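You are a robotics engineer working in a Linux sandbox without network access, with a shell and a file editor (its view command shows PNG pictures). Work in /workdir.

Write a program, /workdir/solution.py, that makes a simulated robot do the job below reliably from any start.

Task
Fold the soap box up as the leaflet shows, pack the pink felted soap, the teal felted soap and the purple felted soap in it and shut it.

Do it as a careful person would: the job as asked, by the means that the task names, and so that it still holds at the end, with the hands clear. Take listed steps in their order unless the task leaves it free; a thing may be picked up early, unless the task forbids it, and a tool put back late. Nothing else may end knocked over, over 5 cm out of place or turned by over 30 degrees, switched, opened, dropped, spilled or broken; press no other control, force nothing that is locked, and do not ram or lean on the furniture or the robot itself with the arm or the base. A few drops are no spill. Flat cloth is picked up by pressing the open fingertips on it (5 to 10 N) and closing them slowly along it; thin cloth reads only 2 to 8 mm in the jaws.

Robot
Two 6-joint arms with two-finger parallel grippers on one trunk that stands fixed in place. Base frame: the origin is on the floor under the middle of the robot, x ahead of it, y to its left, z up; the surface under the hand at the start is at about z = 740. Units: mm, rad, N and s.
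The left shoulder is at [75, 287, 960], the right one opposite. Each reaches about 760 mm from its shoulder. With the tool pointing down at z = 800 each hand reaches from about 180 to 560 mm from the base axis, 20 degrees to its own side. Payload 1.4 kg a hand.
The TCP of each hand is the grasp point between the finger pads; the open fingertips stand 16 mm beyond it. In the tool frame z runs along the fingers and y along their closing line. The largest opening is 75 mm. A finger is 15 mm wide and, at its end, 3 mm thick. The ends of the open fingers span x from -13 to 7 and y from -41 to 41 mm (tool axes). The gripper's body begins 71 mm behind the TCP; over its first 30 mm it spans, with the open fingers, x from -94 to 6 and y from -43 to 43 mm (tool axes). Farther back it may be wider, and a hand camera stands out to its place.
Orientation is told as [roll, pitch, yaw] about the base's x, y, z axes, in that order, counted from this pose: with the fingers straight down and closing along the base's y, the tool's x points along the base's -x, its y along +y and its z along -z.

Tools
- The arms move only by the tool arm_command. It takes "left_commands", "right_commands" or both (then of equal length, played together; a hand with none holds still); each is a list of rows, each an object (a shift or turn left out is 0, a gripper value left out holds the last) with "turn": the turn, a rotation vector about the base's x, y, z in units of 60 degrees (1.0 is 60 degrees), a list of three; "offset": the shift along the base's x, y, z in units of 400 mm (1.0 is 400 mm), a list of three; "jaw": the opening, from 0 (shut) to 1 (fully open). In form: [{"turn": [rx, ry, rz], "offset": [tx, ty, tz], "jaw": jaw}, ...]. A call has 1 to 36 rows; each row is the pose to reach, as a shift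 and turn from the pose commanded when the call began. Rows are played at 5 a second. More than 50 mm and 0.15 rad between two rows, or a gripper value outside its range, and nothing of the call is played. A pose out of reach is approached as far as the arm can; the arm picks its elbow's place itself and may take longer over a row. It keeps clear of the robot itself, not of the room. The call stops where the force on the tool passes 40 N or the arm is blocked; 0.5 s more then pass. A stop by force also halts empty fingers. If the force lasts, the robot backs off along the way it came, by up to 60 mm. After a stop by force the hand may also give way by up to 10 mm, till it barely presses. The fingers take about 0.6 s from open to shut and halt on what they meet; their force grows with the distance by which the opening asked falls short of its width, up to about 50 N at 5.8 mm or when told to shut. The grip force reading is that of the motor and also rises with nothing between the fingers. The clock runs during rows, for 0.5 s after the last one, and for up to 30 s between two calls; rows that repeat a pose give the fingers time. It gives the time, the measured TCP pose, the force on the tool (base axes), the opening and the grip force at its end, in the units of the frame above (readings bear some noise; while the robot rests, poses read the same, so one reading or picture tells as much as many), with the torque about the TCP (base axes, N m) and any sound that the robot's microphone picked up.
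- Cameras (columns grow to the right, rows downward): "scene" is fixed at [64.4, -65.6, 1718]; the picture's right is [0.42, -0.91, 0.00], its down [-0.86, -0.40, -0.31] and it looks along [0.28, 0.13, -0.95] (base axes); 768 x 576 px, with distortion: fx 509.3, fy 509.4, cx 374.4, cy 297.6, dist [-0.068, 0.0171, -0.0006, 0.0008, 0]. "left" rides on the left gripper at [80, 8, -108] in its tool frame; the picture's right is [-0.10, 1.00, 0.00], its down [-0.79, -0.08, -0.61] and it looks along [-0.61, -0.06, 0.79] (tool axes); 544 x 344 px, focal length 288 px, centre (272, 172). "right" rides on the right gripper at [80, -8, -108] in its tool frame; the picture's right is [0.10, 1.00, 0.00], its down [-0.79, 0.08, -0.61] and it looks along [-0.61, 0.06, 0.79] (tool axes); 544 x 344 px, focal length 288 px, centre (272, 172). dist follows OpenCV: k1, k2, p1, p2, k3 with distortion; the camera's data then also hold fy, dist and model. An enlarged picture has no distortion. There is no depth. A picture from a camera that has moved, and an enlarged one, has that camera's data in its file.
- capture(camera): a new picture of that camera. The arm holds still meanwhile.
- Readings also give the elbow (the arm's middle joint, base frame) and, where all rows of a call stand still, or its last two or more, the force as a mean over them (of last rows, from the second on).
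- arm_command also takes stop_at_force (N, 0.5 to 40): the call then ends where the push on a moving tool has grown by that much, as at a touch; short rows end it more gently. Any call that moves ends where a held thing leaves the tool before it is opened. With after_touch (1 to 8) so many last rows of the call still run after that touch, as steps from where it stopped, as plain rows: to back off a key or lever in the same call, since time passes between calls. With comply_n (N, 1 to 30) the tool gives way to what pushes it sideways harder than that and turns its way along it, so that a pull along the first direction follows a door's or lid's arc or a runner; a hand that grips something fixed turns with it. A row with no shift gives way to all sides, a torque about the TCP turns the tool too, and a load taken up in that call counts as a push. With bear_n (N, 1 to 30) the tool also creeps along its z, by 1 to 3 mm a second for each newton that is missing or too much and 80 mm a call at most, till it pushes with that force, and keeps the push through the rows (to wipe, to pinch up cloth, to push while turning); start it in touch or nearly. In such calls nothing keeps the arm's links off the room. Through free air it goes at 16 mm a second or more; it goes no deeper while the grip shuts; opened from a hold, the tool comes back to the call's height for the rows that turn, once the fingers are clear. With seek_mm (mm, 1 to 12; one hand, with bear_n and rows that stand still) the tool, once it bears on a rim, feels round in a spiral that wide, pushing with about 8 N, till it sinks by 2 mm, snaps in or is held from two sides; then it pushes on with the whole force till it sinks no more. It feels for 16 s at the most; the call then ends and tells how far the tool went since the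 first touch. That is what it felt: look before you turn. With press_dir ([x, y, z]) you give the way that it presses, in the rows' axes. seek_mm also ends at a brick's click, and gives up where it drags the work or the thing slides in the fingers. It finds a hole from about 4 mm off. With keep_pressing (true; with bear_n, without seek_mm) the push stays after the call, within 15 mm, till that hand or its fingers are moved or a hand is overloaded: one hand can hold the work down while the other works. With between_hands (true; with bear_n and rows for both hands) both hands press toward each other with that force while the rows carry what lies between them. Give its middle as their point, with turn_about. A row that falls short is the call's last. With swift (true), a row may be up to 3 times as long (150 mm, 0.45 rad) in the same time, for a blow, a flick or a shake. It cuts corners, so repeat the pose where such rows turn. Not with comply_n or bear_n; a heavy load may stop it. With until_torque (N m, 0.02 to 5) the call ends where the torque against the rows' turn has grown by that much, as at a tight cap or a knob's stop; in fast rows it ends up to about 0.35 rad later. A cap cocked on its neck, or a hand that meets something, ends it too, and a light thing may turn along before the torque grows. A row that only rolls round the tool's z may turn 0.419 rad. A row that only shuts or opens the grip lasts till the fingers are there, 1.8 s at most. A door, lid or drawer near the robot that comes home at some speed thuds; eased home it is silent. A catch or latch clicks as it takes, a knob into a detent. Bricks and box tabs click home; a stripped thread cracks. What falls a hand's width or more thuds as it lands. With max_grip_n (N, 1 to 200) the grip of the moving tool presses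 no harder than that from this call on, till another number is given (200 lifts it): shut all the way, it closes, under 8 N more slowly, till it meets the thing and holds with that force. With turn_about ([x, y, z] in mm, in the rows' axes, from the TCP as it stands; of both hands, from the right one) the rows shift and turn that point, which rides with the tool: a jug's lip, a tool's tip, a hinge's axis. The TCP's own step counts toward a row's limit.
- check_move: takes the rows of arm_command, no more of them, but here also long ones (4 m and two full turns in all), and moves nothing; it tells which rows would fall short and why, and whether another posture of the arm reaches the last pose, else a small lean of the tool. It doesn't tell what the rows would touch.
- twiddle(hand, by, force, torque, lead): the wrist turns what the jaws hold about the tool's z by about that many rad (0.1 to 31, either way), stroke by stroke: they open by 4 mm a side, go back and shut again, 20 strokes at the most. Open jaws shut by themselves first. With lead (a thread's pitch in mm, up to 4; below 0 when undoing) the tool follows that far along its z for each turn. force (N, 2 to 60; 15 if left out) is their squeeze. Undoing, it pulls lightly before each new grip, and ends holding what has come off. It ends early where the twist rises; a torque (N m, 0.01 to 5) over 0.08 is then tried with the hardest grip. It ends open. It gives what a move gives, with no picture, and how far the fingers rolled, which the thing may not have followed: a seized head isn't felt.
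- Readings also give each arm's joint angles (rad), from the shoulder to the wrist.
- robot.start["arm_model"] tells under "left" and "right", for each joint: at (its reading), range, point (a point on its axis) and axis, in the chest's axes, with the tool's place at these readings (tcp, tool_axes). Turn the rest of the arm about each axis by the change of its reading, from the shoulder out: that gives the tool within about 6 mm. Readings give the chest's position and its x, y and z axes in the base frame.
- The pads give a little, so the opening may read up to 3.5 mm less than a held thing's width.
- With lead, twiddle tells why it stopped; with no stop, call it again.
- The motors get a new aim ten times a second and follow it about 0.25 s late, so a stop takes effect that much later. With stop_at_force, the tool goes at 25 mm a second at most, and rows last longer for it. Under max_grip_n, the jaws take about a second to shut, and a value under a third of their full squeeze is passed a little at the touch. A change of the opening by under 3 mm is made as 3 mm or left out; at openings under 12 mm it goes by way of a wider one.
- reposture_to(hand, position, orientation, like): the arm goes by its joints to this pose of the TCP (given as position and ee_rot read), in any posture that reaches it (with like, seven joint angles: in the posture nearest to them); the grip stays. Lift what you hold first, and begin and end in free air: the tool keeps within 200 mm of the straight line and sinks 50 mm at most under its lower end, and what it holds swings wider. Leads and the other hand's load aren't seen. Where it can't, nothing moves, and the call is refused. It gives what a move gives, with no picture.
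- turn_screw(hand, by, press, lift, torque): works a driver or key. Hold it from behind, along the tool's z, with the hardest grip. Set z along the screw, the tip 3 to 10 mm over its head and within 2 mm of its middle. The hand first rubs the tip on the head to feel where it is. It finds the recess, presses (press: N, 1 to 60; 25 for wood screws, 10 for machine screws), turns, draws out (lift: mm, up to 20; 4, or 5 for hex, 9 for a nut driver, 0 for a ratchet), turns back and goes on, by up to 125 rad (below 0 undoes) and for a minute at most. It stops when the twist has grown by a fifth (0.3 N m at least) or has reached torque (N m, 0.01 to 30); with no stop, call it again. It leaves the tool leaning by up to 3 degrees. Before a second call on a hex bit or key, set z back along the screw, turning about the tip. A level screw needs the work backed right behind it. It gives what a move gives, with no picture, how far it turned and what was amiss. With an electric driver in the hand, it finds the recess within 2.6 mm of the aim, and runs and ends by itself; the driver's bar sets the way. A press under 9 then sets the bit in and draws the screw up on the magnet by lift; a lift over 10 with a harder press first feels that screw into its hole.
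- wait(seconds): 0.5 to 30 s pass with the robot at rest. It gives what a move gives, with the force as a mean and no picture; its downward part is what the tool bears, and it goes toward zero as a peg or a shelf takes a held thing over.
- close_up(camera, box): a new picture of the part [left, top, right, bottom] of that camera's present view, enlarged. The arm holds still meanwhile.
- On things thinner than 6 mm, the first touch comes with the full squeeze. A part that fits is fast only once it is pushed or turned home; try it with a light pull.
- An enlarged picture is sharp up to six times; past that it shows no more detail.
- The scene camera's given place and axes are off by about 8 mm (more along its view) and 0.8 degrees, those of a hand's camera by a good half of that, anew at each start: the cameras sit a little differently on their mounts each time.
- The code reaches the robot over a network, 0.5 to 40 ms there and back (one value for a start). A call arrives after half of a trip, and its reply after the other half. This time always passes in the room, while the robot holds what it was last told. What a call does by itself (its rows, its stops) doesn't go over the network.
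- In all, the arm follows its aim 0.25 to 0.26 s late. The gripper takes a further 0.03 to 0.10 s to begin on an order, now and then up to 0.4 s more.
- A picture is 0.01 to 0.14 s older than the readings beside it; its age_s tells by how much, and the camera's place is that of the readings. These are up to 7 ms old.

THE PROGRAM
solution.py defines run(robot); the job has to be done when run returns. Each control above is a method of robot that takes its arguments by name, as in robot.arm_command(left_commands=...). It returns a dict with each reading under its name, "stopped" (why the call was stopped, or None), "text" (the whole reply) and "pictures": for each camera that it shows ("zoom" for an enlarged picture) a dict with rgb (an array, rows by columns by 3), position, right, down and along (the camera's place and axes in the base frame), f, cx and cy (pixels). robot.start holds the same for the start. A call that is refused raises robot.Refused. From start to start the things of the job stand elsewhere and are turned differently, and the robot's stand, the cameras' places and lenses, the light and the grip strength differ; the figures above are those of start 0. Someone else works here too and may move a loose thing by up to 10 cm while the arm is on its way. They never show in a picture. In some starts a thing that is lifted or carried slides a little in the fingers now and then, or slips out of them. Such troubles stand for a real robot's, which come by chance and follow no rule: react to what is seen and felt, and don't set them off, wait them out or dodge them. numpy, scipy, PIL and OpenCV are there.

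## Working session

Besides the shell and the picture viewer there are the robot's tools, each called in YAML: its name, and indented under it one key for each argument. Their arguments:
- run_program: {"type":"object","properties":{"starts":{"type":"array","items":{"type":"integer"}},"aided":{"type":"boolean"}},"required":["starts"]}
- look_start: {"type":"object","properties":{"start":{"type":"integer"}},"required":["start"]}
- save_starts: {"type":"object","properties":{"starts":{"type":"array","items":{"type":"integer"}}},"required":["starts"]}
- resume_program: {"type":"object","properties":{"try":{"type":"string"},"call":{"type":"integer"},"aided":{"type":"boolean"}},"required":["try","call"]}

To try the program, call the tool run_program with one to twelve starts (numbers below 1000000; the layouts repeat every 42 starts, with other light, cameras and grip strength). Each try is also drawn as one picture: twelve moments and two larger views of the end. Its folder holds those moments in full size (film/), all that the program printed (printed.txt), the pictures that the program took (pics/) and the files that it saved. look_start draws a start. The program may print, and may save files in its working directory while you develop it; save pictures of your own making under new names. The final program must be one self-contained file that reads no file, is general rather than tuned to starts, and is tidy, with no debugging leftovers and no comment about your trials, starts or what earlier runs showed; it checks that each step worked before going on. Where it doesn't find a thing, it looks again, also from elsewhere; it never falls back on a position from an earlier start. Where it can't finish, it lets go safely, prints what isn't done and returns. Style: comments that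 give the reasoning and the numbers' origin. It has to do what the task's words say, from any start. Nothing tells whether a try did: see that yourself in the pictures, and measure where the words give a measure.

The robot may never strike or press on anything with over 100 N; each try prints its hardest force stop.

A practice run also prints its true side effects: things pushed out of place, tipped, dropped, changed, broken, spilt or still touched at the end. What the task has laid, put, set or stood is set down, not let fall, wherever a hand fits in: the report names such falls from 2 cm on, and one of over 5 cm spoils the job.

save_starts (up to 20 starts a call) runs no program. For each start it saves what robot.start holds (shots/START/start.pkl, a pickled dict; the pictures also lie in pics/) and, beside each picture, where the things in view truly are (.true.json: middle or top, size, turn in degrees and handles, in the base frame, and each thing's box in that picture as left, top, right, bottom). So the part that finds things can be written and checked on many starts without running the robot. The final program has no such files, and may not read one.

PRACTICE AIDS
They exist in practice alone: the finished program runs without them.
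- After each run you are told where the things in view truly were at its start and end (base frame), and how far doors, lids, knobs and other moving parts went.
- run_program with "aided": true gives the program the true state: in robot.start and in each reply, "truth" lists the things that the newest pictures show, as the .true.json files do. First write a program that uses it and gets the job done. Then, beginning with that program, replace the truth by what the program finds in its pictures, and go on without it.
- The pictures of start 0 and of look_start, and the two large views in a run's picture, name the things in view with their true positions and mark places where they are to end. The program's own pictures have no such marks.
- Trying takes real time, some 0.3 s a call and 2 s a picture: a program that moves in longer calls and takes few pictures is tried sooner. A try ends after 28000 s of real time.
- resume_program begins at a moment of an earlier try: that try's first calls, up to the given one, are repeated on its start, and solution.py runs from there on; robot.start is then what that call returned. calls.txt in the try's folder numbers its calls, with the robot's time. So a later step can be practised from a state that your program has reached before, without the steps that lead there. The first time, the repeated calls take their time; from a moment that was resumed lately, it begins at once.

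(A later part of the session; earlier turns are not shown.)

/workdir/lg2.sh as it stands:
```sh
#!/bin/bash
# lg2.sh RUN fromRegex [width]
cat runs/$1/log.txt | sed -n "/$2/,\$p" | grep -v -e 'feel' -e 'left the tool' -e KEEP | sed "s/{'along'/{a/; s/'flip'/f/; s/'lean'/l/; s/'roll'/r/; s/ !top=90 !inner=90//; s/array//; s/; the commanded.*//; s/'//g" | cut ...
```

```bash
cd /workdir; sed -n '1,335p' src/f_fold.py; sed -n '594,626p' src/f_fold.py
```

```text
# ---------------------------------------------------------------- what all steps share

def hover(rig, hand, pose, mm=20):
    """Brings one hand over its work and the other out of sight, and looks; not again if it has just done so."""
    goal = rig.goal[hand]
    if rig.fresh != hand or np.linalg.norm(goal.x - pose.x) > 25 or np.linalg.norm(rotvec(goal.R @ pose.R.T)) > 0.2:
        rig.park(OTHER[hand])
        rig.travel(hand, pose, jaw=75)
        rig.observe(hand, mm=mm)
        rig.fresh = hand


def look_again(rig, hand, place, unsure):
    """Judges these creases anew, from a viewpoint in which the fingers hide less."""
    if poses := viewpoints(rig, hand, place):
        rig.travel(hand, poses[len(poses) // 2])
        rig.unsure = unsure
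        rig.observe(hand)


def draw_out(rig, hand, opening=None, back=30, up=25):
    """Opens the fingers, takes the load off the arm and draws them out."""
    rig.holding.pop(hand, None)
    if opening is not None:
        rig.grip(hand, opening)
    here = rig.pose(hand)
    ends = [here.withdrawn(back, up), here.withdrawn(back + up), here.withdrawn(0, back + up), here.withdrawn(back / 2, up / 2)]
    rig.move(hand, here, max(ends, key=lambda end: min(joint_room(end.joints(hand)), 0)), speed=15)


def hold_down(rig, hand, way, press=18):
    """The blank weighs less than its creases push with: the other hand has to keep it on the table."""
    box = rig.box
    rig.travel(hand, way.pose(box, up=50), jaw=0)
    rig.move(hand, way.pose(box, up=8))
    rig.settle(hand)
    rig.move(hand, way.pose(box), way.pose(box, 4), way.pose(box, press), speed=5)
    rig.feel(hand)
    rig.holding[hand] = rig.goal[hand]


def pinch(rig, hand):
    """Shuts the fingers on the card, which then reads 2 mm thick."""
    if not 0.8 < rig.grip(hand, 0, rows=5) < 8:
        raise Mishap("the fingers have missed the card")


def clamp(rig, hand, way):
    """Comes down astride a side wall and pinches it. Packed soaps lie 26 mm from the wall."""
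    rig.move(hand, way.pose(rig.box, up=35), jaw=28 if rig.seated else 44)
    rig.move(hand, way.pose(rig.box))
    rig.settle(hand, 1.5)
    pinch(rig, hand)


def between(low, high):
    return np.arange(low, high + 1, 3.0)


# ---------------------------------------------------------------- making room

def overhang(box):
    """By how much the box stands out too far over the bench's edge.

    The base and the lid may by 22 mm. Of the flat blank the lid's middle has to lie on the bench, and so has
    the place 25 mm before the near wall, for the finger that prises it.
    """
    if max(box.angles["near"], box.angles["far"]) < 60:
        before = 25 + WALL * (box.angles["near"] < 25)
        return BENCH["edge"] - box.world([(-HALF - before, 0, 0), (-30, 215, 0)])[:, 0].min()
    return BENCH["edge"] - 22 - box.world([(-HALF, -HALF, 0), (-HALF, HALF, 0), (-82, 297, 0)])[:, 0].min()


def part_way(a, b, f):
    return Box(a.xy + (b.xy - a.xy) * f, a.yaw + (b.yaw - a.yaw) * f, a.angles)


def drag(rig, target, side):
    """Pinches a side wall and draws the box along by it, 3 mm lifted."""
    def poses(way):
        return [way.pose(box, up=up) for box in (rig.box, target) for up in (0, 80)]

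    options = [(cost, hand, Clamp(hinge)) for cost, hand, hinge in hinges(side, HANDS, (0, -30, 30))]
    obstacles = np.vstack([rig.fixtures, card_spheres(rig.box, side), card_spheres(target, side)])
    _, hand, way, _ = feasible(choose(options, poses, obstacles, 44), "moving the box")
    hover(rig, hand, way.pose(rig.box, up=90))
    box = rig.box
    clamp(rig, hand, way)
    rig.move(hand, *(way.pose(part_way(box, target, f), up=3) for f in np.linspace(0, 1, 5)), speed=8, rate=2)
    rig.settle(hand, 1.5)
    rig.move(hand, way.pose(target))
    rig.belief.put(target)
    rig.unsure[side,] = box.angles[side] + between(-3, 6)
    draw_out(rig, hand, 28 if rig.seated else 44, 0, 80)


def slide(rig, target):
    """Presses on the flat blank and slides it: the table holds it with 0.37 of the press, the fingers with 0.6."""
    def poses(way):
        pull = 3.7 * unit([*(target.xy - rig.box.xy), 0])
        return [way.pose(rig.box, up=110), way.pose(rig.box, 10, 0, pull), way.pose(target, 10, 0, pull)]

    options = [(way.tilt / 4, hand, way) for hand in HANDS
               for way in presses([(0, 0, CARD), (-45, 0, CARD), (0, 215, CARD)], (0, 14, 28), range(90, 271, 45))]
    _, hand, way, _ = feasible(choose(options, poses, np.vstack([rig.fixtures, card_spheres(rig.box)]), 0), "moving the blank")
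    hover(rig, hand, poses(way)[0])
    hold_down(rig, hand, way, 10)
    rig.move(hand, *poses(way)[1:], way.pose(target, 10), speed=6)
    moved = rig.pose(hand, rig.goal[hand].at).x - way.pose(rig.box).x
    rig.belief.put(Box(rig.box.xy + moved[:2], rig.box.yaw, rig.box.angles))
    draw_out(rig, hand, back=40)


def best_place(rig, margin, top, yaws):
    """A free place that the box can be slid to and whose margin is better than `top`, or None."""
    box, room = rig.box, free_bench(rig.look("scene"), rig.box, rig.bare)
    least, best, tried = min(room(card_points(box)).min() - 4, 20), None, []
    # Both arms work best on a box that lies square, a little to the left.
    scale = vec(1, 1.6, 0.3)
    for p in sorted(itertools.product(range(310, 560, 15), range(20, 290, 15), yaws),
                    key=lambda p: np.linalg.norm((vec(*p) - [385, 125, -4]) / scale)):
        place = Box(p[:2], p[2], box.angles)
        # The neighbours of a bad place are no better.
        if overhang(place) > 0 or any(np.linalg.norm((other - p) / scale) < min(-m, 26) for other, m in tried):
            continue
        if all(room(card_points(part_way(box, place, f))).min() >= (20 if f == 1 else least) for f in (1, 0.75, 0.5, 0.25)):
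            tried.append((vec(*p), margin(place, rig.fixtures)))
            if tried[-1][1] > top + 3:
                best, top = place, tried[-1][1]
            if top > 6 or len(tried) > 70:
                break
    log('room', len(tried), top, least, best and (best.xy, best.yaw))  #D
    return best


def make_room(rig, margin):
    """Moves the box to a free place where the arms have room for a step, if it is not at such a place."""
    for _ in range(2):
        box, home = rig.box, rig.home
        sides = [side for side in ("near", "far") if box.angles[side] > 60]
        top = min(margin(box, rig.fixtures), 15 - overhang(box) if sides else 1)
        # Once there is a wall to take it by, the box is kept near the best place that has been found.
        strayed = sides and (home is None or np.linalg.norm(box.xy - home.xy) > 35 or abs(box.yaw - home.yaw) > 9)
        if top > 0 and not strayed:
            return
        rig.park()
        rig.observe()
        box, best = rig.box, best_place(rig, margin, min(top, 0), range(-24, 25, 4) if sides else [box.yaw])
        if sides:
            rig.home = best or box
        if best is None or (np.linalg.norm(best.xy - box.xy) < 8 and abs(best.yaw - box.yaw) < 2):
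            return
        drag(rig, best, sides[0]) if sides else slide(rig, best)
        rig.park()
        rig.observe(mm=25)


# ---------------------------------------------------------------- folding a panel up from the table

ALONGS = (dict.fromkeys(("near", "far"), (0, -30, 30, -60, 60)) | dict.fromkeys(("near wing", "far wing"), (215, 200, 235))
          | dict.fromkeys(("top", "flap"), (0, -15, 15)))


def prise(rig, hand, hinge):
    """One fingertip presses beside the crease; the other grips the free edge, and the hand rolls it up.

    Only friction lifts the edge. That takes a grip of 11 N, which the inner tip holds under a press of 22 N.
    The edge may slip off, so the crease is given time to set on the way: the next stroke reaches deeper.
    """
    box = rig.box
    reach = hinge.edge(box)[0]
    wide, near = reach + 22, reach + 14
    rig.move(hand, hinge.pose(box, 15, 9, -3, wide), speed=10, jaw=wide)
    rig.settle(hand)
    rig.move(hand, *(hinge.pose(box, 15, 2.5, -3, wide, press, 0.3) for press in (0, 4)), speed=4)
    rig.feel(hand)
    rig.grip(hand, near, rows=2)
    rig.move(hand, hinge.pose(box, 11, 2.5, -3, near, 4, 0.3), hinge.pose(box, 11, 2.5, -3, near, 22, 0.2, 3), speed=5)
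    rig.feel(hand)
    opening = rig.grip(hand, 0, 11, 5)
    out = ['%.0f' % (opening - reach)]  #D
    for roll in np.minimum((8, 14, 21, 28, 35), hinge.roll):
        if rig.opening(hand) < reach - 10:
            break
        rig.move(hand, hinge.pose(box, max(opening - reach - 1, 3), 2.5 + roll / 25, roll, opening, 22, 0, 3), rate=1.5, speed=8)
        rig.feel(hand)
        rig.wait(2.5)
        out.append('%.0fN,%.0f,%.0f' % (rig.reading[hand + "_gripper_force"], hinge.felt(rig, hand)[0], rig.opening(hand) - reach))  #D
    log('R', hinge.name, hand[0], hinge.flip, hinge.lean, *out)  #D
    rig.move(hand, rig.pose(hand, rig.goal[hand].at), speed=20, rate=10)
    rig.grip(hand, reach + 14)
    rig.move(hand, hinge.pose(box, 6, 8, 14, reach + 14), rate=5)
    draw_out(rig, hand)


def stand_up(rig, hand, hinge):
    """Closes on a prised panel close to its crease, which stands it up; returns how high the tips then are."""
    box = rig.box
    opening = min(hinge.edge(box)[0] + 25, 75)
    rig.move(hand, hinge.pose(box, 10, 9, -5, opening), speed=10, jaw=opening)
    rig.settle(hand)
    rig.move(hand, hinge.pose(box, 9, 4, -5, opening, 2), speed=4)
    jaws = np.linspace(opening, 12, 8)[1:]
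    rig.follow(hand, [hinge.pose(box, 3 + 6 * w / opening, 4 + 6 * (1 - w / opening), -5, w, 2) for w in jaws], jaws)
    pinch(rig, hand)
    return float(np.clip(hinge.felt(rig, hand)[1], 4, 40))


def bend(rig, hand, hinge, height, roll):
    """Rolls a pinched panel over its crease, holds it there and brings it back upright."""
    def at(angle, press=2.5):
        return hinge.pose(rig.box, height * sin(angle) + 1.4 * cos(angle), height * cos(angle), angle, 2.5, press)

    rig.move(hand, *map(at, np.linspace(0, roll, 4)), speed=8)
    rig.wait(4)
    rig.move(hand, at(roll / 2, 2), at(0, 1), rate=6)


def overbend(rig, hand, hinge):
    bend(rig, hand, hinge, stand_up(rig, hand, hinge), hinge.roll + 3)
    draw_out(rig, hand, 56)


def flattening(hinge, box, goal):
    """Where the inner tip stands, and the hand's roll for each opening as the outer tip takes a panel to `goal`.

    The outer tip creeps toward the crease on its way. Its friction then pushes down; the other way round,
    it would push the inner tip off its place.
    """
    width = hinge.end[1]
    inward = min(width + 4, 65 - hinge.edge(box)[0])
    tips = np.array([vec(0, CARD / 2) + width * np.interp(a, [72, 160], [0.8, 0.62]) * heading(a) + 1.5 * heading(a - 90)
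                     for a in np.linspace(goal, 72, 30)]) - [inward, 4]
    widths, rolls = np.linalg.norm(tips, axis=1), np.degrees(np.arctan2(tips[:, 1], -tips[:, 0]))
    # The jaws take steps of 3 mm.
    jaws = np.linspace(75, widths[0], int((75 - widths[0]) / 3.05) + 1)
    return inward, jaws, np.interp(jaws, widths, rolls)


def flatten(rig, hand, hinge, goal):
    """One fingertip stands well inside the crease; the other, rolled up above it, draws the panel in and down."""
    box, press = rig.box, 22
    inward, jaws, rolls = flattening(hinge, box, goal)
    shares = np.linspace(0, 1, len(jaws)) ** 2
    poses = [hinge.pose(box, inward, 4, roll, w, press, share / 2, 1 + share) for w, roll, share in zip(jaws, rolls, shares)]
    rig.move(hand, hinge.pose(box, inward, hinge.end[1] + 15, 4, 75), hinge.pose(box, inward, 9, 4, 75), speed=10)
    rig.settle(hand)
    rig.move(hand, *(hinge.pose(box, inward, 2.5, 4, 75, f) for f in (0, 4, press)), speed=4)
    rig.feel(hand)
    for pose in (rig.goal[hand].toward(poses[0], 0.5), poses[0]):
        rig.move(hand, pose, rate=3)
        rig.feel(hand)
    # The jaws are a row ahead of the arm.
    rig.follow(hand, poses[1:] + poses[-1:] * 3, np.r_[jaws, [jaws[-1]] * 2])
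    rig.wait(10)
    truth(rig, f'flat {goal} {hinge.felt(rig, hand)} {hinge.felt(rig, hand, 1)}', hand)  #D
    rig.follow(hand, [pose.pushing(-EZ * 14) for pose in poses[::-1]], jaws[::-1])
    rig.move(hand, hinge.pose(box, inward, 5, 15, 75), jaw=75)
    draw_out(rig, hand)


def plan_stroke(box, fixtures, name, stroke, plain=False, futile=Counter()):
    """A `plain` stroke is made with the full roll and no lean. A finger that has been `futile` gives way to another."""
    def poses(hinge):
        inward = hinge.end[1] + 4
        ends = {prise: [(10, 2, -3, 64, 22, 0.2, 3), (8, 4, hinge.roll, 56, 22, 0, 3)],
                overbend: [(10, 4, -5, 64, 3), (8, 8, hinge.roll + 3, 0, 2.5)],
                flatten: [(inward, 2, 4, 75, 22), (inward, 4, 28, 75, 22, 0, 1), (inward, 4, 37, 42, 22, 0.2, 2)]}
        return [hinge.pose(box, *end) for end in ends[stroke]] + [hinge.above(box)]

    # A leaning fingertip meets the flat card's edge with its corner and rides over it.
    leans = (0,) if plain else (0, 7, -7) if stroke is prise else LEANS
    options = hinges(name, HANDS, ALONGS[name], leans, (35,) if plain or stroke is flatten else (35, 27, 20))
    options = [(cost + 9 * bool(stroke is prise and hinge.lean) + 4 * futile[name, stroke.__name__, hand, hinge.flip], hand, hinge)
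               for cost, hand, hinge in options]
    return choose(options, poses, np.vstack([fixtures, card_spheres(box, name)]))


def work_panel(rig, name, stroke, *arguments):
    """Looks, makes one stroke and looks at what it has done."""
    make_room(rig, lambda box, fixtures: plan_stroke(box, fixtures, name, stroke).margin)
    _, hand, hinge, _ = feasible(plan_stroke(rig.box, rig.fixtures, name, stroke, futile=rig.futile), "the " + name)
    finger = name, stroke.__name__, hand, hinge.flip
    rig.futile[finger] += 1
    hover(rig, hand, hinge.above(rig.box))
    angle = rig.box.angles[name]
    rig.unsure[name,] = between(0, max(angle, 25) + 33 if stroke is prise else 105)
    for ear in (name + " front ear", name + " back ear"):
        # The ears of a flattened wall meet the card below and are bent outward.
        if ear in PANELS and stroke is flatten:
            rig.unsure[ear,] = between(-45, 9)
    stroke(rig, hand, hinge, *arguments)
    hover(rig, hand, hinge.above(rig.box))
    rig.futile[finger] -= rig.box.angles[name] > angle + 4


def prise_up(rig, name, angle):
    """Prises until the panel's edge stands high enough for a finger to get under it."""
    misses = 0
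    while (before := rig.box.angles[name]) < angle - misses:
        if misses == 4:
            raise Mishap("the " + name + " panel does not come off the table")
        work_panel(rig, name, prise)
        misses += rig.box.angles[name] < before + 3


def fold_upright(rig, name):
    """Makes a side wall or a wing stay near a right angle. Under 65 degrees, flattening would meet it edge on."""
    # A wing has to lean in a little to find its way into the box. The front wall draws the sides up by their ears.
    goals, enough = ([170, 165, 160], 86) if "wing" in name else ([156, 152], 81)
    for _ in range(6):
        if rig.box.angles[name] < 65:
            prise_up(rig, name, 25)
            work_panel(rig, name, overbend)
        elif goals and (rig.box.angles[name] < enough or name not in rig.flattened):
            work_panel(rig, name, flatten, goals.pop())
            rig.flattened.add(name)
    if rig.box.angles[name] < enough - 4:
        raise Mishap("the " + name + " panel does not stay up")


def fold_sides(rig):
    """The side wall that the arms reach better comes first; it is then the handle to move the box by."""
    def comfort(side, box, fixtures):
        return min(plan_stroke(box, fixtures, side, stroke, True).margin for stroke in (prise, overbend)) - 5

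    sides = sorted(("near", "far"), key=lambda side: (rig.box.angles[side] < 8, comfort(side, rig.box, rig.fixtures) < 0))
    if rig.box.angles[sides[0]] < 8:
        make_room(rig, functools.partial(comfort, sides[0]))
    for side in sides:
        fold_upright(rig, side)


# ---------------------------------------------------------------- the back wall and the lid

LID = 163.5
BACK = ("back", "lid")


def by_flap(hinge, box, depth, back, lid, roll, force=0):
    """The fingers pinch the flap `depth` mm from its crease, with the back wall and the lid at these angles."""
    place = vec(WALL + LID, CARD / 2) + WALL * heading(back) + LID * heading(back + lid) + depth * heading(90 + roll)
    return hinge.tip(box, place, roll, 0, 0, heading(back + lid + 90) * force)


def lid_arc(hinge, box, depth, end, force, count):
    """From the table to `end`: the back wall's angle, the lid's and the hand's roll."""
    return [by_flap(hinge, box, depth, *angles, force * min(angles[0] / 20, 1))
            for angles in np.linspace((0, 0, 0), end, count)]


def plan_lift(box, fixtures, ends, bent, floor=CARD):
    """The left hand lifts the lid to the first of the `ends` that it can; the right one holds the box."""
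    def poses(site):
        hinge, end = site
        return [hinge.above(box), by_flap(hinge, box, 10, 0, 0, bent), *lid_arc(hinge, box, 10, end, 1.2, 5)]

    options = [(cost + 3 * k, hand, (hinge, end)) for cost, hand, hinge in hinges("flap", ["left"])
               for k, end in enumerate(ends)]
    return choose(options, poses, fixtures, 30, [base_holder("right", box, fixtures, floor)])


def plan_back(box, fixtures):
    return plan_lift(box, fixtures, [(90, 22, 15), (88, 10, 10), (80, 10, 10)], 0)
```

```bash
cd /workdir; ./lg2.sh 102_start60 'STEP 0' 190 | cut -c1-190
```

```text
STEP 0 finding the blank
 edge 140.0 0.9 [556. 276.] 0 740.0
6   seen 378 243 7   0.98 | (376 223 6) 
 calibrate left 88.0 [-0.  -0.2  0.8  0.6  0.2  2.8] [5.6 5.  1.1] [377.8 242.6] False
 calibrate left 91.8 [-0.   0.4  0.5 -0.  -0.5  2.9] [2.8 6.7 3.1] [374.9 225.9] False
 calibrate left 84.6 [-0.  -0.2  2.3 -0.8 -0.4  3. ] [7.7 6.2 3.9] [373.6 226.2] False
 calibrate right 88.1 [ 0.4  1.2  0.7  3.3 -0.5  0.2] [18.  -2.   8.5] [374.2 228.5] False
 calibrate right 85.3 [ 0.3  1.2  0.2  3.6 -0.3  0. ] [17.5 -0.8  6.7] [375.6 227.2] False
 calibrate right 85.1 [ 0.   0.5 -0.9  5.6 -0.3 -0.1] [19.   0.7 -5.1] [375.4 227.4] False
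 edge 140.0 0.9 [548. 268.] 0 740.0
STEP 1 the side walls
plan the near 31.2 left {a: 0, f: -1, l: 0, r: 35}
37   seen 375 227 6   0.97 | (376 223 6) 
R near l -1 0 11 8N,9,10 44N,6,-47
59   seen 384 230 7 near=3  0.97 | (385 226 7) near=4
plan the near 13.3 left {a: 0, f: 1, l: 0, r: 35}
62   seen 385 231 7   0.96 | (385 226 7) 
R near l 1 0 10 7N,8,10 15N,5,6 11N,5,6 21N,4,-47
88   seen 388 231 7 near=11  0.95 | (388 227 7) near=12
plan the near 17.1 left {a: 0, f: 1, l: 0, r: 35}
R near l 1 0 8 9N,4,3 7N,4,2 12N,-1,-3 12N,-1,-3 12N,-2,-3
115   seen 393 232 7 near=24  0.96 | (393 228 7) near=25
plan the near 21.4 left {a: 0, f: 1, l: 0, r: 35}
  TEXT 129 [stopped in row 3 (left hand): the force on the tool passed its limit at 40 N (the readings are from after the stop)]
MISHAP 131 a move was cut short
136   seen 397 232 7 near=26  0.96 | (397 227 6) 
plan the near 21.2 left {a: 0, f: 1, l: 0, r: 35}
139   seen 396 231 7   0.96 | (397 227 6) near=26
  TEXT 146 [stopped in row 6 (left hand): the force on the tool passed its limit at 40 N (the readings are from after the stop)]
MISHAP 148 a move was cut short
153   seen 406 230 6 near=28  0.89 | (407 225 5) 
plan the near 14.8 left {a: 0, f: -1, l: 0, r: 35}
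156   seen 406 229 6   0.85 | (407 225 5) near=29
175   seen 408 230 6 near=71  0.87 | (409 226 6) near=72
177   seen 409 231 6   0.93 | (409 226 6) 
room 1 15.2 11.1 (([385., 185.]), -4.0)
plan moving the box 47.9 left {a: 0, f: 1, l: 0, r: 35}
181   seen 409 230 6   0.93 | (409 226 6) 
192   seen 388 187 -4 near=70  0.87 | (387 182 -4) 
plan the near 12.4 left {a: 0, f: 1, l: 0, r: 35}
195   seen 389 187 -4   0.90 | (387 182 -4) 
204 flat 152 [36.8  6.2] [14.8 19.7] (388 182 -4) near=142 NBE=-15 NFE=-15
210   seen 386 186 -4 near=86 NFE=-2 NBE=-0  0.96 | (388 182 -4) near=84 NBE=-0 NFE=-0
212   seen 388 187 -4   0.97 | (388 182 -4) 
room 6 16.6 20 (([355., 185.]), -8.0)
plan moving the box 56.7 left {a: 0, f: 1, l: 0, r: 35}
216   seen 386 186 -4   0.90 | (388 182 -4) 
229   seen 355 186 -8 near=82  0.97 | (354 182 -9) 
plan the far 17.7 left {a: -60, f: 1, l: 0, r: 35}
233   seen 356 186 -8   0.96 | (354 182 -9) 
R far l 1 0 8 8N,10,8 13N,5,-47
255   seen 353 186 -9 far=2  0.96 | (352 182 -9) far=2
plan the far 20.3 left {a: -60, f: 1, l: 0, r: 35}
R far l 1 0 8 9N,9,8 7N,6,-47
276   seen 351 187 -9 far=3  0.96 | (351 182 -10) 
plan the far 22.6 left {a: -60, f: 1, l: 0, r: 35}
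R far l 1 0 8 8N,9,8 10N,7,-47
294   seen 348 187 -10 far=3  0.96 | (347 183 -10) 
plan the far 13.7 left {a: -30, f: 1, l: 0, r: 35}
297   seen 348 187 -10   0.96 | (347 183 -10) 
R far l 1 0 6 10N,8,6 7N,8,5 7N,5,-1 26N,5,-47
323   seen 340 190 -11 far=6  0.96 | (339 185 -11) far=7
MISHAP 323 the far panel does not come off the table
328   seen 340 190 -11   0.97 | (339 185 -11) 
plan the far 9.1 left {a: -60, f: -1, l: 0, r: 35}
331   seen 340 190 -11   0.94 | (339 185 -11) 
R far l -1 0 6 8N,8,5 15N,3,-4 44N,4,-47
355   seen 336 191 -11 far=6  0.94 | (335 184 -12) 
plan the far 12.5 left {a: -60, f: -1, l: 0, r: 35}
R far l -1 0 5 7N,6,2 10N,4,-1 8N,4,-1 8N,4,-4 7N,6,-4
382   seen 334 192 -12 far=18  0.93 | (333 186 -12) far=20
plan the far 15.1 left {a: -60, f: -1, l: 0, r: 35}
R far l -1 0 5 11N,8,3 9N,8,2 14N,5,-3 13N,5,-3 11N,5,-3
408   seen 333 191 -12 far=27  0.93 | (332 185 -13) far=29
plan the far 19.4 left {a: 0, f: 1, l: 0, r: 35}
411   seen 332 189 -12   0.94 | (332 185 -13) 
430   seen 330 192 -13 far=73  0.94 | (329 187 -13) far=72
plan the far 11.6 left {a: 30, f: -1, l: 0, r: 35}
433   seen 331 193 -13   0.94 | (329 187 -13) 
444 flat 152 [49.2  5.5] [23.7 18.7] (326 188 -13) far=139 FBE=-10 FFE=-10
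450   seen 327 194 -12 far=83 FFE=1 FBE=0  0.94 | (326 188 -13) far=83 FBE=0 FFE=0
STEP 2 the far front ear
plan the far front ear 16.0 right {far: 1, back: -1, tilt: 22, away: 225, spin: 240} {a: 35, f: 1, l: -40, r: 35}
454   seen 323 193 -13   0.93 | (326 188 -13) 
469 swept [ 5.  -0.4  4.1] (327 189 -13) far=88 FFE=139
477   seen 325 193 -13 far=83 FFE=81  0.92 | (327 189 -14) far=83 FFE=81
STEP 3 the near front ear
plan the near front ear 5.8 right {far: -1, back: -1, tilt: 34, away: 315, spin: 180} {a: 55, f: 1, l: 28, r: 35}
480   seen 325 194 -13   0.92 | (327 189 -14) 
  TEXT 491 ["right hand out of reach, approached as far as the arm can: row 1 (row 1: the arm would meet the robots body; short by 17.0 mm and 0.0 rad)"]
MISHAP 493 a move was cut short
502   seen 329 192 -13 near=82 NFE=-0  0.98 | (330 188 -14) 
plan the near front ear 8.5 right {far: -1, back: -1, tilt: 34, away: 315, spin: 180} {a: 55, f: 1, l: 28, r: 35}
  TEXT 503 ["right hand out of reach, approached as far as the arm can: row 24 (row 24: the arm would meet the robots body; short by 3.0 mm and 0.0 rad)"]
MISHAP 505 a move was cut short
510   seen 329 192 -13   0.98 | (330 188 -14) 
plan the near front ear 8.5 right {far: -1, back: -1, tilt: 34, away: 315, spin: 180} {a: 55, f: 1, l: 28, r: 35}
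513   seen 329 192 -13   0.94 | (330 188 -14) 
  TEXT 524 ["right hand out of reach, approached as far as the arm can: row 5 (row 5: the arm would meet the robots body; short by 4.0 mm and 0.0 rad)"]
MISHAP 526 a move was cut short
535   seen 334 191 -13 near=82 NFE=-0  0.98 | (336 187 -14) 
plan the near front ear 8.5 right {far: -1, back: -1, tilt: 22, away: 315, spin: 180} {a: 55, f: 1, l: 28, r: 35}
538   seen 335 191 -13   0.95 | (336 187 -14) 
  TEXT 549 ["right hand out of reach, approached as far as the arm can: row 6 (row 6: the arm would meet the robots body; short by 11.0 mm and 0.0 rad)"]
MISHAP 551 a move was cut short
560   seen 338 190 -13 near=82 NFE=0  0.99 | (339 186 -14) 
plan the near front ear 8.5 right {far: -1, back: -1, tilt: 22, away: 315, spin: 180} {a: 55, f: 1, l: 28, r: 35}
563   seen 338 190 -13   0.95 | (339 186 -14) 
  TEXT 570 ["right hand out of reach, approached as far as the arm can: row 6 (row 6: the arm would meet the robots body; short by 11.0 mm and 0.0 rad)"]
MISHAP 572 a move was cut short
GIVEUP a move was cut short
```

```bash
cd /workdir; cat src/c_find.py; sed -n '/^class Belief/,$p' src/b_see.py
```

```text
# ---------------------------------------------------------------- finding things

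# Colours as the logarithms of red and of blue over green, after the white balance.
CHROMA = {"bench": (-0.2, -0.12), "card": (0.17, -0.33), "paper": (0.06, -0.1),
          "pink": (0.31, 0.08), "teal": (-0.43, -0.02), "purple": (0.2, 0.32)}
SOAPS = ("pink", "teal", "purple")
SOAP_SIZE = vec(74, 48, 23)
# A soap's middle when it lies on the tray or in the box.
SOAP_Z = TABLE + 15
Spot = namedtuple("Spot", "quality xy yaw z", defaults=[SOAP_Z])


class Map:
    """A view redrawn on the level plane at height z, in cells of `step` mm; rows run along x."""

    def __init__(self, view, centre, half, step, z=TABLE):
        self.eye, self.z, self.step, self.corner = view.p, z, step, vec(*centre) - half
        axes = [np.arange(c, c + 2 * h + 1, step) for c, h in zip(self.corner, half)]
        px = view.project(np.stack(np.meshgrid(*axes, [z], indexing="ij"), -1)[:, :, 0])
        self.seen = view.shows(px)
        rgb = np.log(np.nan_to_num([view.sample(view.rgb[..., k], px) for k in range(3)]) + 2)
        self.distance = {name: np.hypot(rgb[0] - rgb[1] - r, rgb[2] - rgb[1] - b) for name, (r, b) in CHROMA.items()}
        self.burnt = np.nan_to_num([view.sample(view.raw[..., k], px) for k in (0, 2)]).min(0) > 244

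    def likeness(self, colour):
        """1 where this colour is the nearest; 0 where another is or nothing is seen."""
        others = np.min([d for name, d in self.distance.items() if name != colour], 0)
        likeness = np.clip(0.5 + (np.minimum(others, 0.25) - self.distance[colour]) / 0.1, 0, 1)
        # Pink and paper are so pale that they burn out to white in a bright picture.
        return np.maximum(likeness, self.burnt * (colour in ("pink", "paper"))) * self.seen

    def shadow(self, x):
        """Where the camera sees these points on the plane."""
        return (self.eye + (x - self.eye) * (self.z - self.eye[2]) / (x[:, 2:] - self.eye[2]))[:, :2]

    def outlines(self, box):
        return [self.shadow(np.c_[PANELS[name][3], np.zeros(len(PANELS[name][3]))] @ R.T + t)
                for name, (R, t) in box.placed().items()]

    def drawn(self, polygons, corner, shape):
        image = np.zeros(shape, np.float32)
        for polygon in polygons:
            cv2.fillPoly(image, [np.rint((polygon - corner)[:, ::-1] / self.step * 8).astype(np.int32)], 1, shift=3)
        return image

    def search(self, colour, yaws, outlines, rim, bench_before=False):
        """The best place for a shape of this colour with a rim (mm) of other colours round it, or of bench before it.

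        `outlines` gives the shape's polygons about its origin for a yaw.
        """
        own = self.likeness(colour).astype(np.float32)
        wrong = 1 - self.likeness("bench").astype(np.float32) if bench_before else own
        ring = cv2.getStructuringElement(cv2.MORPH_ELLIPSE, (2 * int(rim / self.step) + 1,) * 2)
        ring[:len(ring) // 2] *= not bench_before
        best = Spot(-2, None, None)
        for yaw in yaws:
            polygons = outlines(yaw)
            n = int((abs(np.vstack(polygons)).max() + rim) / self.step) + 2
            shape = self.drawn(polygons, -n * self.step, (2 * n + 1,) * 2)
            border = cv2.dilate(shape, ring) - shape
            fit = (cv2.filter2D(own, -1, shape / shape.sum(), borderType=cv2.BORDER_CONSTANT)
                   - cv2.filter2D(wrong, -1, border / border.sum()))
            if fit.max() > best.quality:
                best = Spot(fit.max(), self.corner + self.step * vec(*np.unravel_index(fit.argmax(), fit.shape)), yaw, self.z)
        return best


def bench_map(view):
    return Map(view, (480, 100), (380, 640), 4)


def rectangle(low, high, yaw):
    corners = vec(low, (high[0], low[1]), high, (low[0], high[1]))
    return corners @ turn(EZ, yaw)[:2, :2].T


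def find_box(view, box):
    """Searches the bench for the card, folded as `box` is."""
    bench = bench_map(view)
    return bench.search("card", range(-180, 180, 3),
                        lambda yaw: [outline - box.xy for outline in bench.outlines(Box(box.xy, yaw, box.angles))], 14)


def bare_bench(view):
    """The cells of the bench's map that a view shows green; a hand's view counts within 450 mm."""
    bench = bench_map(view)
    green = cv2.medianBlur((bench.likeness("bench") > 0.5).astype(np.uint8), 5) > 0
    x, y = np.indices(green.shape) * bench.step + (bench.corner - view.p[:2])[:, None, None]
    return green & ((view.q is None) | (np.hypot(x, y) < 450))


def bench_edge(view, bare):
    """The x of the bench's near edge, which runs along y. Where it is hidden, green begins later."""
    bench = bench_map(view)
    return bench.corner[0] + bench.step * np.percentile([column.argmax() for column in bare.T if column.sum() > 12], 12)


def free_bench(view, box, bare):
    """A function that tells how far points are from other things on the bench, of which more is known to be `bare`."""
    bench = bench_map(view)
    # The tray has the card's colour, and may have been moved to where the bench was bare.
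    own = cv2.dilate(bench.drawn(bench.outlines(box), bench.corner, bare.shape), np.ones((7, 7))) > 0
    free = bare & (bench.likeness("card") < 0.5) | bare_bench(view) | own
    edge = int((view.edge - bench.corner[0]) / bench.step)
    free[:edge + 12] |= ~bench.seen[:edge + 12]
    free[:edge + 5] = True
    distance = cv2.distanceTransform(cv2.medianBlur(free.astype(np.uint8), 5), cv2.DIST_L2, 3) * bench.step
    return lambda x: map_coordinates(distance, ((x[:, :2] - bench.corner) / bench.step).T, order=1, mode="nearest")


def find_leaflet(view):
    """Finds the middle of the leaflet's foot: a strip of paper 420 mm long with bench before it."""
    return Map(view, (680, 140), (240, 500), 4).search(
        "paper", range(-16, 17, 2), lambda yaw: [rectangle((0, -210), (16, 210), yaw)], 24, bench_before=True)


def leaflet_spheres(spot):
    """The leaflet is 297 mm high and its top leans back by 65 mm. A shelf runs along 100 mm behind its foot."""
    x = vec(*itertools.product(np.linspace(0, 1, 15), np.linspace(-215, 215, 21)))
    x = np.c_[65 * x[:, 0], x[:, 1], 297 * x[:, 0]] @ turn(EZ, spot.yaw).T + [*spot.xy, TABLE]
    shelf = vec(*itertools.product(spot.xy[0] + vec(112, 160), spot.xy[1] + np.arange(-260, 700, 24), [TABLE + 295], [16]))
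    return np.vstack([np.c_[x, np.full(len(x), 8)], shelf])


def spot_soap(view, colour):
    """A soap with green all round it lies on the bench itself, 3.5 mm lower than on the tray."""
    spot = find_soap(view, colour, SOAP_Z)
    green = Map(view, spot.xy, (44, 44), 4).likeness("bench").mean()
    return spot._replace(z=SOAP_Z - np.interp(green, [0.15, 0.4], [0, 3.5]))


def find_soap(view, colour, z, near=None):
    """Searches for a soap whose middle is at height z: on all the bench, or within 120 mm of `near`."""
    ring = np.array([(x * a, y * b) for x, y in ((37, 12), (34, 20), (26, 24)) for a in (-1, 1) for b in (-1, 1)])
    # It is rounded like a pebble: widest at half height.
    pebble = np.vstack([np.c_[ring * k, np.full(len(ring), h)] for k, h in ((1, -3), (1, 3), (0.85, 10))])

    def search(area, at, yaws):
        def outlines(yaw):
            points = area.shadow(pebble @ turn(EZ, yaw).T + [*at, z]) - at
            return [cv2.convexHull(points.astype(np.float32))[:, 0]]

        return area.search(colour, yaws, outlines, 8)

    area = Map(view, (480, -80), (380, 560), 4, z) if near is None else Map(view, near, (160, 160), 4, z)
    rough = search(area, area.corner + vec(*area.seen.shape) * 2, range(0, 180, 15))
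    return search(Map(view, rough.xy, (60, 60), 1, z), rough.xy, rough.yaw + np.arange(-20, 21, 2.5))
class Belief:
    """A Kalman filter of the unknowns, and the creases' angles."""

    def __init__(self):
        arm = np.r_[np.radians([0.8, 1.4, 2, 3.5, 2, 2.5]), 4, 4, 4, np.radians([0.5, 0.8, 0.1]),
                    4.5, 3.5, 4.5, np.radians([0.5] * 3)]
        spread = np.diag(np.r_[10, 10, 0.05, arm, arm, [9] * 3, np.radians([0.9] * 3)])
        # Ahead of its shoulder a hand reads nearly right: the shoulder's shift makes up for the other errors.
        for hand in HANDS:
            q, part = np.radians([0, 30, 90, 60, 90, 0]), spread[ERRORS[hand]]
            part[6:9] = 2 * part[6:9] - error_effects(hand, q, forward(hand, q, NO_ERRORS)[0], NO_ERRORS)[:3] @ part[:12]
        self.state, self.cov = np.zeros(UNKNOWNS), spread @ spread.T
        self.angles = dict.fromkeys(NAMES, 0.0)

    @property
    def box(self):
        return Box(self.state[:2], np.degrees(self.state[2]), self.angles)

    def put(self, box):
        self.state[:3], self.angles = [*box.xy, np.radians(box.yaw)], dict(box.angles)

    def copy(self):
        other = Belief()
        other.state, other.cov, other.angles = self.state.copy(), self.cov.copy(), dict(self.angles)
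        return other

    def loosen(self, mm, deg):
        """The box may have moved by about this much."""
        self.cov[:3, :3] += np.diag(vec(mm, mm, np.radians(deg)) ** 2)

    def arm_errors(self, hand):
        return self.state[ERRORS[hand]][:12]

    def learn_mount(self, view, tips):
        """The fingertips' pixels tell how the camera really sits on the hand."""
        part = np.arange(UNKNOWNS)[ERRORS[view.camera]][12:]

        def pixels(state):
            view.correct(state)
            p, R = forward(view.camera, view.q, state[ERRORS[view.camera]])
            return view.project(vec([6, -39, 15.3], [6, 39, 15.3]) @ R.T + p).ravel()

        J = np.zeros((4, UNKNOWNS))
        start = self.state.copy()
        for _ in range(3):
            now = pixels(self.state)
            for i in part:
                J[:, i] = (pixels(self.state + np.eye(UNKNOWNS)[i] * 1e-3) - now) / 1e-3
            gain = self.cov @ J.T @ np.linalg.inv(J @ self.cov @ J.T + np.eye(4) * 0.5 ** 2)
            self.state = start + gain @ (tips.ravel() - now + J @ (self.state - start))
        self.cov -= gain @ J @ self.cov

    def learn_height(self, hand, effects, error):
        """A fingertip is higher by `error` than the arm's model has it; a touch tells that to a millimetre."""
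        first = ERRORS[hand].start
        H = np.zeros(UNKNOWNS)
        H[first:first + 12] = effects
        # What the model leaves out is put down to the shoulder's height.
        self.cov[first + 8, first + 8] += 2.0 ** 2
        gain = self.cov @ H / (H @ self.cov @ H + 1)
        self.state = self.state + gain * error
        self.cov -= np.outer(gain, H @ self.cov)

    def fitted(self, views, folds=None, reaches=(10, 6, 4, 3, 3), jitter=1.0, only=None, guess=0):
        """The belief after fitting the card's contour in the views.

        `folds` tells for some creases by how many degrees they may be off. Each view may be off by
        a further `jitter` mm and 0.15 degrees as many times: the play that joint offsets leave.
        """
        folds = folds or {}
        first = UNKNOWNS + len(folds)
        size = first + 6 * len(views)
        prior = np.zeros((size, size))
        prior[:UNKNOWNS, :UNKNOWNS] = np.linalg.inv(self.cov)
        play = np.tile(np.repeat([jitter, np.radians(0.15) * jitter], 3), len(views))
        prior[UNKNOWNS:, UNKNOWNS:] = np.diag(np.r_[np.radians(list(folds.values())), play] ** -2)
        change, new = np.zeros(size), self.copy()
        change[:UNKNOWNS] = guess
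        new.state += guess
        for reach in reaches:
            box = new.box
            placed = box.placed()
            J, shifts, trust = [], [], []
            for i, view in enumerate(views):
                own = slice(first + 6 * i, first + 6 * i + 6)
                moves = view.correct(new.state, change[own])
                panel, x, px, normal, shift, backed = match_edges(box, view, reach, only)
                g = np.stack([((view.project(x + e) - px) * normal).sum(1) for e in (EX, EY, EZ)], 1)
                rows = np.zeros((len(x), size))
                rows[:, :2], rows[:, 2] = g[:, :2], np.cross(x - placed["base"][1], g)[:, 2]
                for j, name in enumerate(folds):
                    R, t = placed[name]
                    pivot, axis = R @ [*PANELS[name][1], CARD / 2] + t, R @ [*PANELS[name][2], 0]
                    rows[:, UNKNOWNS + j] = np.cross(x - pivot, g) @ axis * MOVES_WITH[name][panel]
                rows[:, own] = -np.c_[g, np.cross(x - view.p, g)]
                rows[:, ERRORS[view.camera]] = rows[:, own] @ moves
                J.append(rows)
                shifts.append(shift)
                # Neighbouring points err together: each counts as good to 1.5 px, card on card to 3 px.
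                trust.append(np.where(backed, 3.0, 1.5) ** -2)
            J, shifts, trust = np.vstack(J), np.concatenate(shifts), np.concatenate(trust)
            step = np.zeros(size)
            for scale in np.geomspace(reach, max(reach / 6, 1), 8):
                weight = trust / (1 + ((shifts - J @ step) / scale) ** 2) ** 2
                information = J.T @ (J * weight[:, None]) + prior
                step = np.linalg.solve(information, J.T @ (weight * shifts) - prior @ change)
            change += step
            new.state = self.state + change[:UNKNOWNS]
            for name, angle in zip(folds, change[UNKNOWNS:first]):
                new.angles[name] = self.angles[name] + np.degrees(angle)
        for i, view in enumerate(views):
            view.correct(new.state, change[first + 6 * i:first + 6 * i + 6])
        new.cov = np.linalg.inv(information)[:UNKNOWNS, :UNKNOWNS]
        return new

    def calibrated(self, view):
        """The belief after a hand's look at the flat blank, and the share of the contour that bears it out.

        At first such a picture may be 40 px off, so the fit starts from the best of many draws of the arm's errors.
        """
        grid = vec(*itertools.product(range(-170, 171, 9), range(-225, 371, 9), [CARD]))
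        card = np.any([inside(PANELS[name][3], grid) for name in NAMES], 0)
        x, part = self.box.world(grid), ERRORS[view.camera]
        cardness = np.clip(view.tan / view.light / 0.03, -1, 1)

        def overlap(guess):
            view.correct(self.state + guess)
            px = view.project(x)
            seen = view.shows(px) & (x[:, 0] > view.edge)
            return (view.sample(cardness, px[seen]) * np.where(card[seen], 1, -1)).sum() / (seen.sum() + 20)

        guesses = np.zeros((500, UNKNOWNS))
        guesses[1:, part] = np.random.default_rng(0).multivariate_normal(np.zeros(18), 2 * self.cov[part, part], 499)
        fits = []
        for guess in sorted(guesses, key=overlap)[-4:]:
            new = self.fitted([view], reaches=(14, 10, 6, 4, 3, 3), guess=guess)
            found, total = agreement(new.box, [view])
            fits.append((found / (total + 10), new))
        return max(fits, key=lambda fit: fit[0])[::-1]

    def shifted_to_fit(self, views, only, mm, deg):
        """The belief with the box at the best of a grid of places, judged by the panels `only`."""
        steps = [np.linspace(-k, k, n) for k, n in ((mm, 25), (mm, 25), (np.radians(deg), 11))]
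        grid = np.array(list(itertools.product(*steps)))
        score, box = -2 * ((grid / grid.max(0)) ** 2).sum(1), self.box
        for view in views:
            view.correct(self.state)
            _, x, px, normal, backed = visible_edges(box, view, only)
            if len(x):
                g = np.stack([((view.project(x + e) - px) * normal).sum(1) for e in (EX, EY, EZ)], 1)
                shift = grid @ np.c_[g[:, :2], np.cross(x - box.world([0, 0, 0]), g)[:, 2]].T
                reach = int(min(abs(shift).max(), 70)) + 1
                strength = maximum_filter1d(np.minimum(edge_strength(view, px, normal, backed, reach)[1], 0.6), 9)
                k = np.clip(np.rint(2 * (shift + reach)).astype(int), 0, 4 * reach)
                score += strength[np.arange(len(x)), k] @ np.where(backed, 0.4, 1)
        new = self.copy()
        new.state[:3] += grid[score.argmax()]
        return new

    def realigned(self, scene, view, only):
        """In a new posture a hand may be 20 mm off. If its view then fits badly, the arm's errors are sought anew."""
        def share(belief):
            found, total = agreement(belief.box, [view], only)
            return (found + 5) / (total + 10)

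        usual = share(self.fitted([scene, view], reaches=(6, 4, 3), only=only))
        if usual > 0.6:
            return self
        new, part = self.fitted([scene], reaches=(6, 4, 3), only=only), ERRORS[view.camera]
        new.loosen(2, 0.5)
        new.cov[part, part] += Belief().cov[part, part] / 4
        guess = np.zeros(UNKNOWNS)
        guess[part][6:8] = new.state[:2] - new.shifted_to_fit([view], only, 24, 0.1).state[:2]
        new = new.fitted([scene, view], reaches=(10, 6, 4, 3), only=only, guess=guess)
        return new if share(new) > max(usual + 0.2, 0.6) else self

    def best_angles(self, views, names, candidates):
        """Of the candidates for a crease and those that hang on it, the angles that the views bear out best."""
        moving, others = MOVES_WITH[names[0]], []
        for view in views:
            view.correct(self.state)
            others.append(view.project(edge_places(self.box)[0][~moving[EDGE_PANEL] & (EDGE_CREASE == 0)]))

        def merit(angles):
            box = self.box.changed(angles)
            score = -0.5 * misplaced(box, views, moving)
            for (px, found, backed), other in zip(borne_out(box, views, moving, 2.0), others):
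                # A contour that falls on another panel's edge proves nothing.
                score += np.minimum(proof(found, backed), cdist(px, other).min(1) > 3.5).sum()
            return score

        return max((dict(zip(names, np.atleast_1d(row))) for row in candidates), key=merit)

    def rocked(self, views, only, mm, deg):
        """The angles of a box whose lid hangs just above the table.

        The crease creeps back by some degrees. And the lid nearly balances the box, which may rest on either.
        """
        fits = []
        for on_lid in (False, True):
            new = self.copy()
            new.angles["base"] = on_lid * (self.angles["back"] + 0.78 * self.angles["lid"])
            new = new.shifted_to_fit(views, only, mm, deg)
            new.loosen(mm / 3, deg / 3)
            new = new.fitted(views, dict.fromkeys(["back", "base"][:1 + on_lid], 2), (10, 6, 4, 3), only=only)
            found, total = agreement(new.box, views, only)
            fits.append((found / (total + 10) - 0.02 * on_lid, new.angles))
        return max(fits, key=lambda fit: fit[0])[1]

    def followed(self, views, unsure, mm=20, deg=5):
        """The belief after the box has moved a little and the creases in `unsure` have changed.

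        Its keys are tuples of creases, its values the angles that they may have now.
        """
        changed = [name for names in unsure for name in names]
        still = ~np.any([MOVES_WITH[name] for name in changed] + [np.zeros(len(NAMES), bool)], 0)
        new = self.copy()
        new.angles["base"] = 0
        if 0 != self.angles["back"] < 15 and "back" not in changed:
            new.angles = new.rocked(views, still, mm, deg)
        new = new.shifted_to_fit(views, still, mm, deg)
        new.loosen(mm / 3, deg / 3)
        for view in views[1:]:
            # What the arm's model leaves out changes with its posture, by about a millimetre.
            new.cov[ERRORS[view.camera], ERRORS[view.camera]][6:9, 6:9] += np.eye(3)
            new = new.realigned(views[0], view, still)

        def refined(belief):
            return belief.fitted(views, dict.fromkeys(changed, 4), reaches=(6, 4, 3, 3))

        def merit(belief):
            box = refined(belief).box
            return sum(proof(*seen).sum() for _, *seen in borne_out(box, views)) - 0.5 * misplaced(box, views, ~still)

        if not unsure:
            return refined(new)
        rough, sought = new.fitted(views, reaches=(6, 4, 3), only=still), new.copy()
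        for names, candidates in list(unsure.items()) * min(len(unsure), 2):
            rough.angles |= rough.best_angles(views, names, candidates)
        sought.state[:3], sought.angles = rough.state[:3], rough.angles
        # With a whole wall or the lid left out, the box's place may be some millimetres off and mislead the search.
        return refined(max(sought, new, key=merit) if max(map(len, unsure)) > 1 else sought)
```

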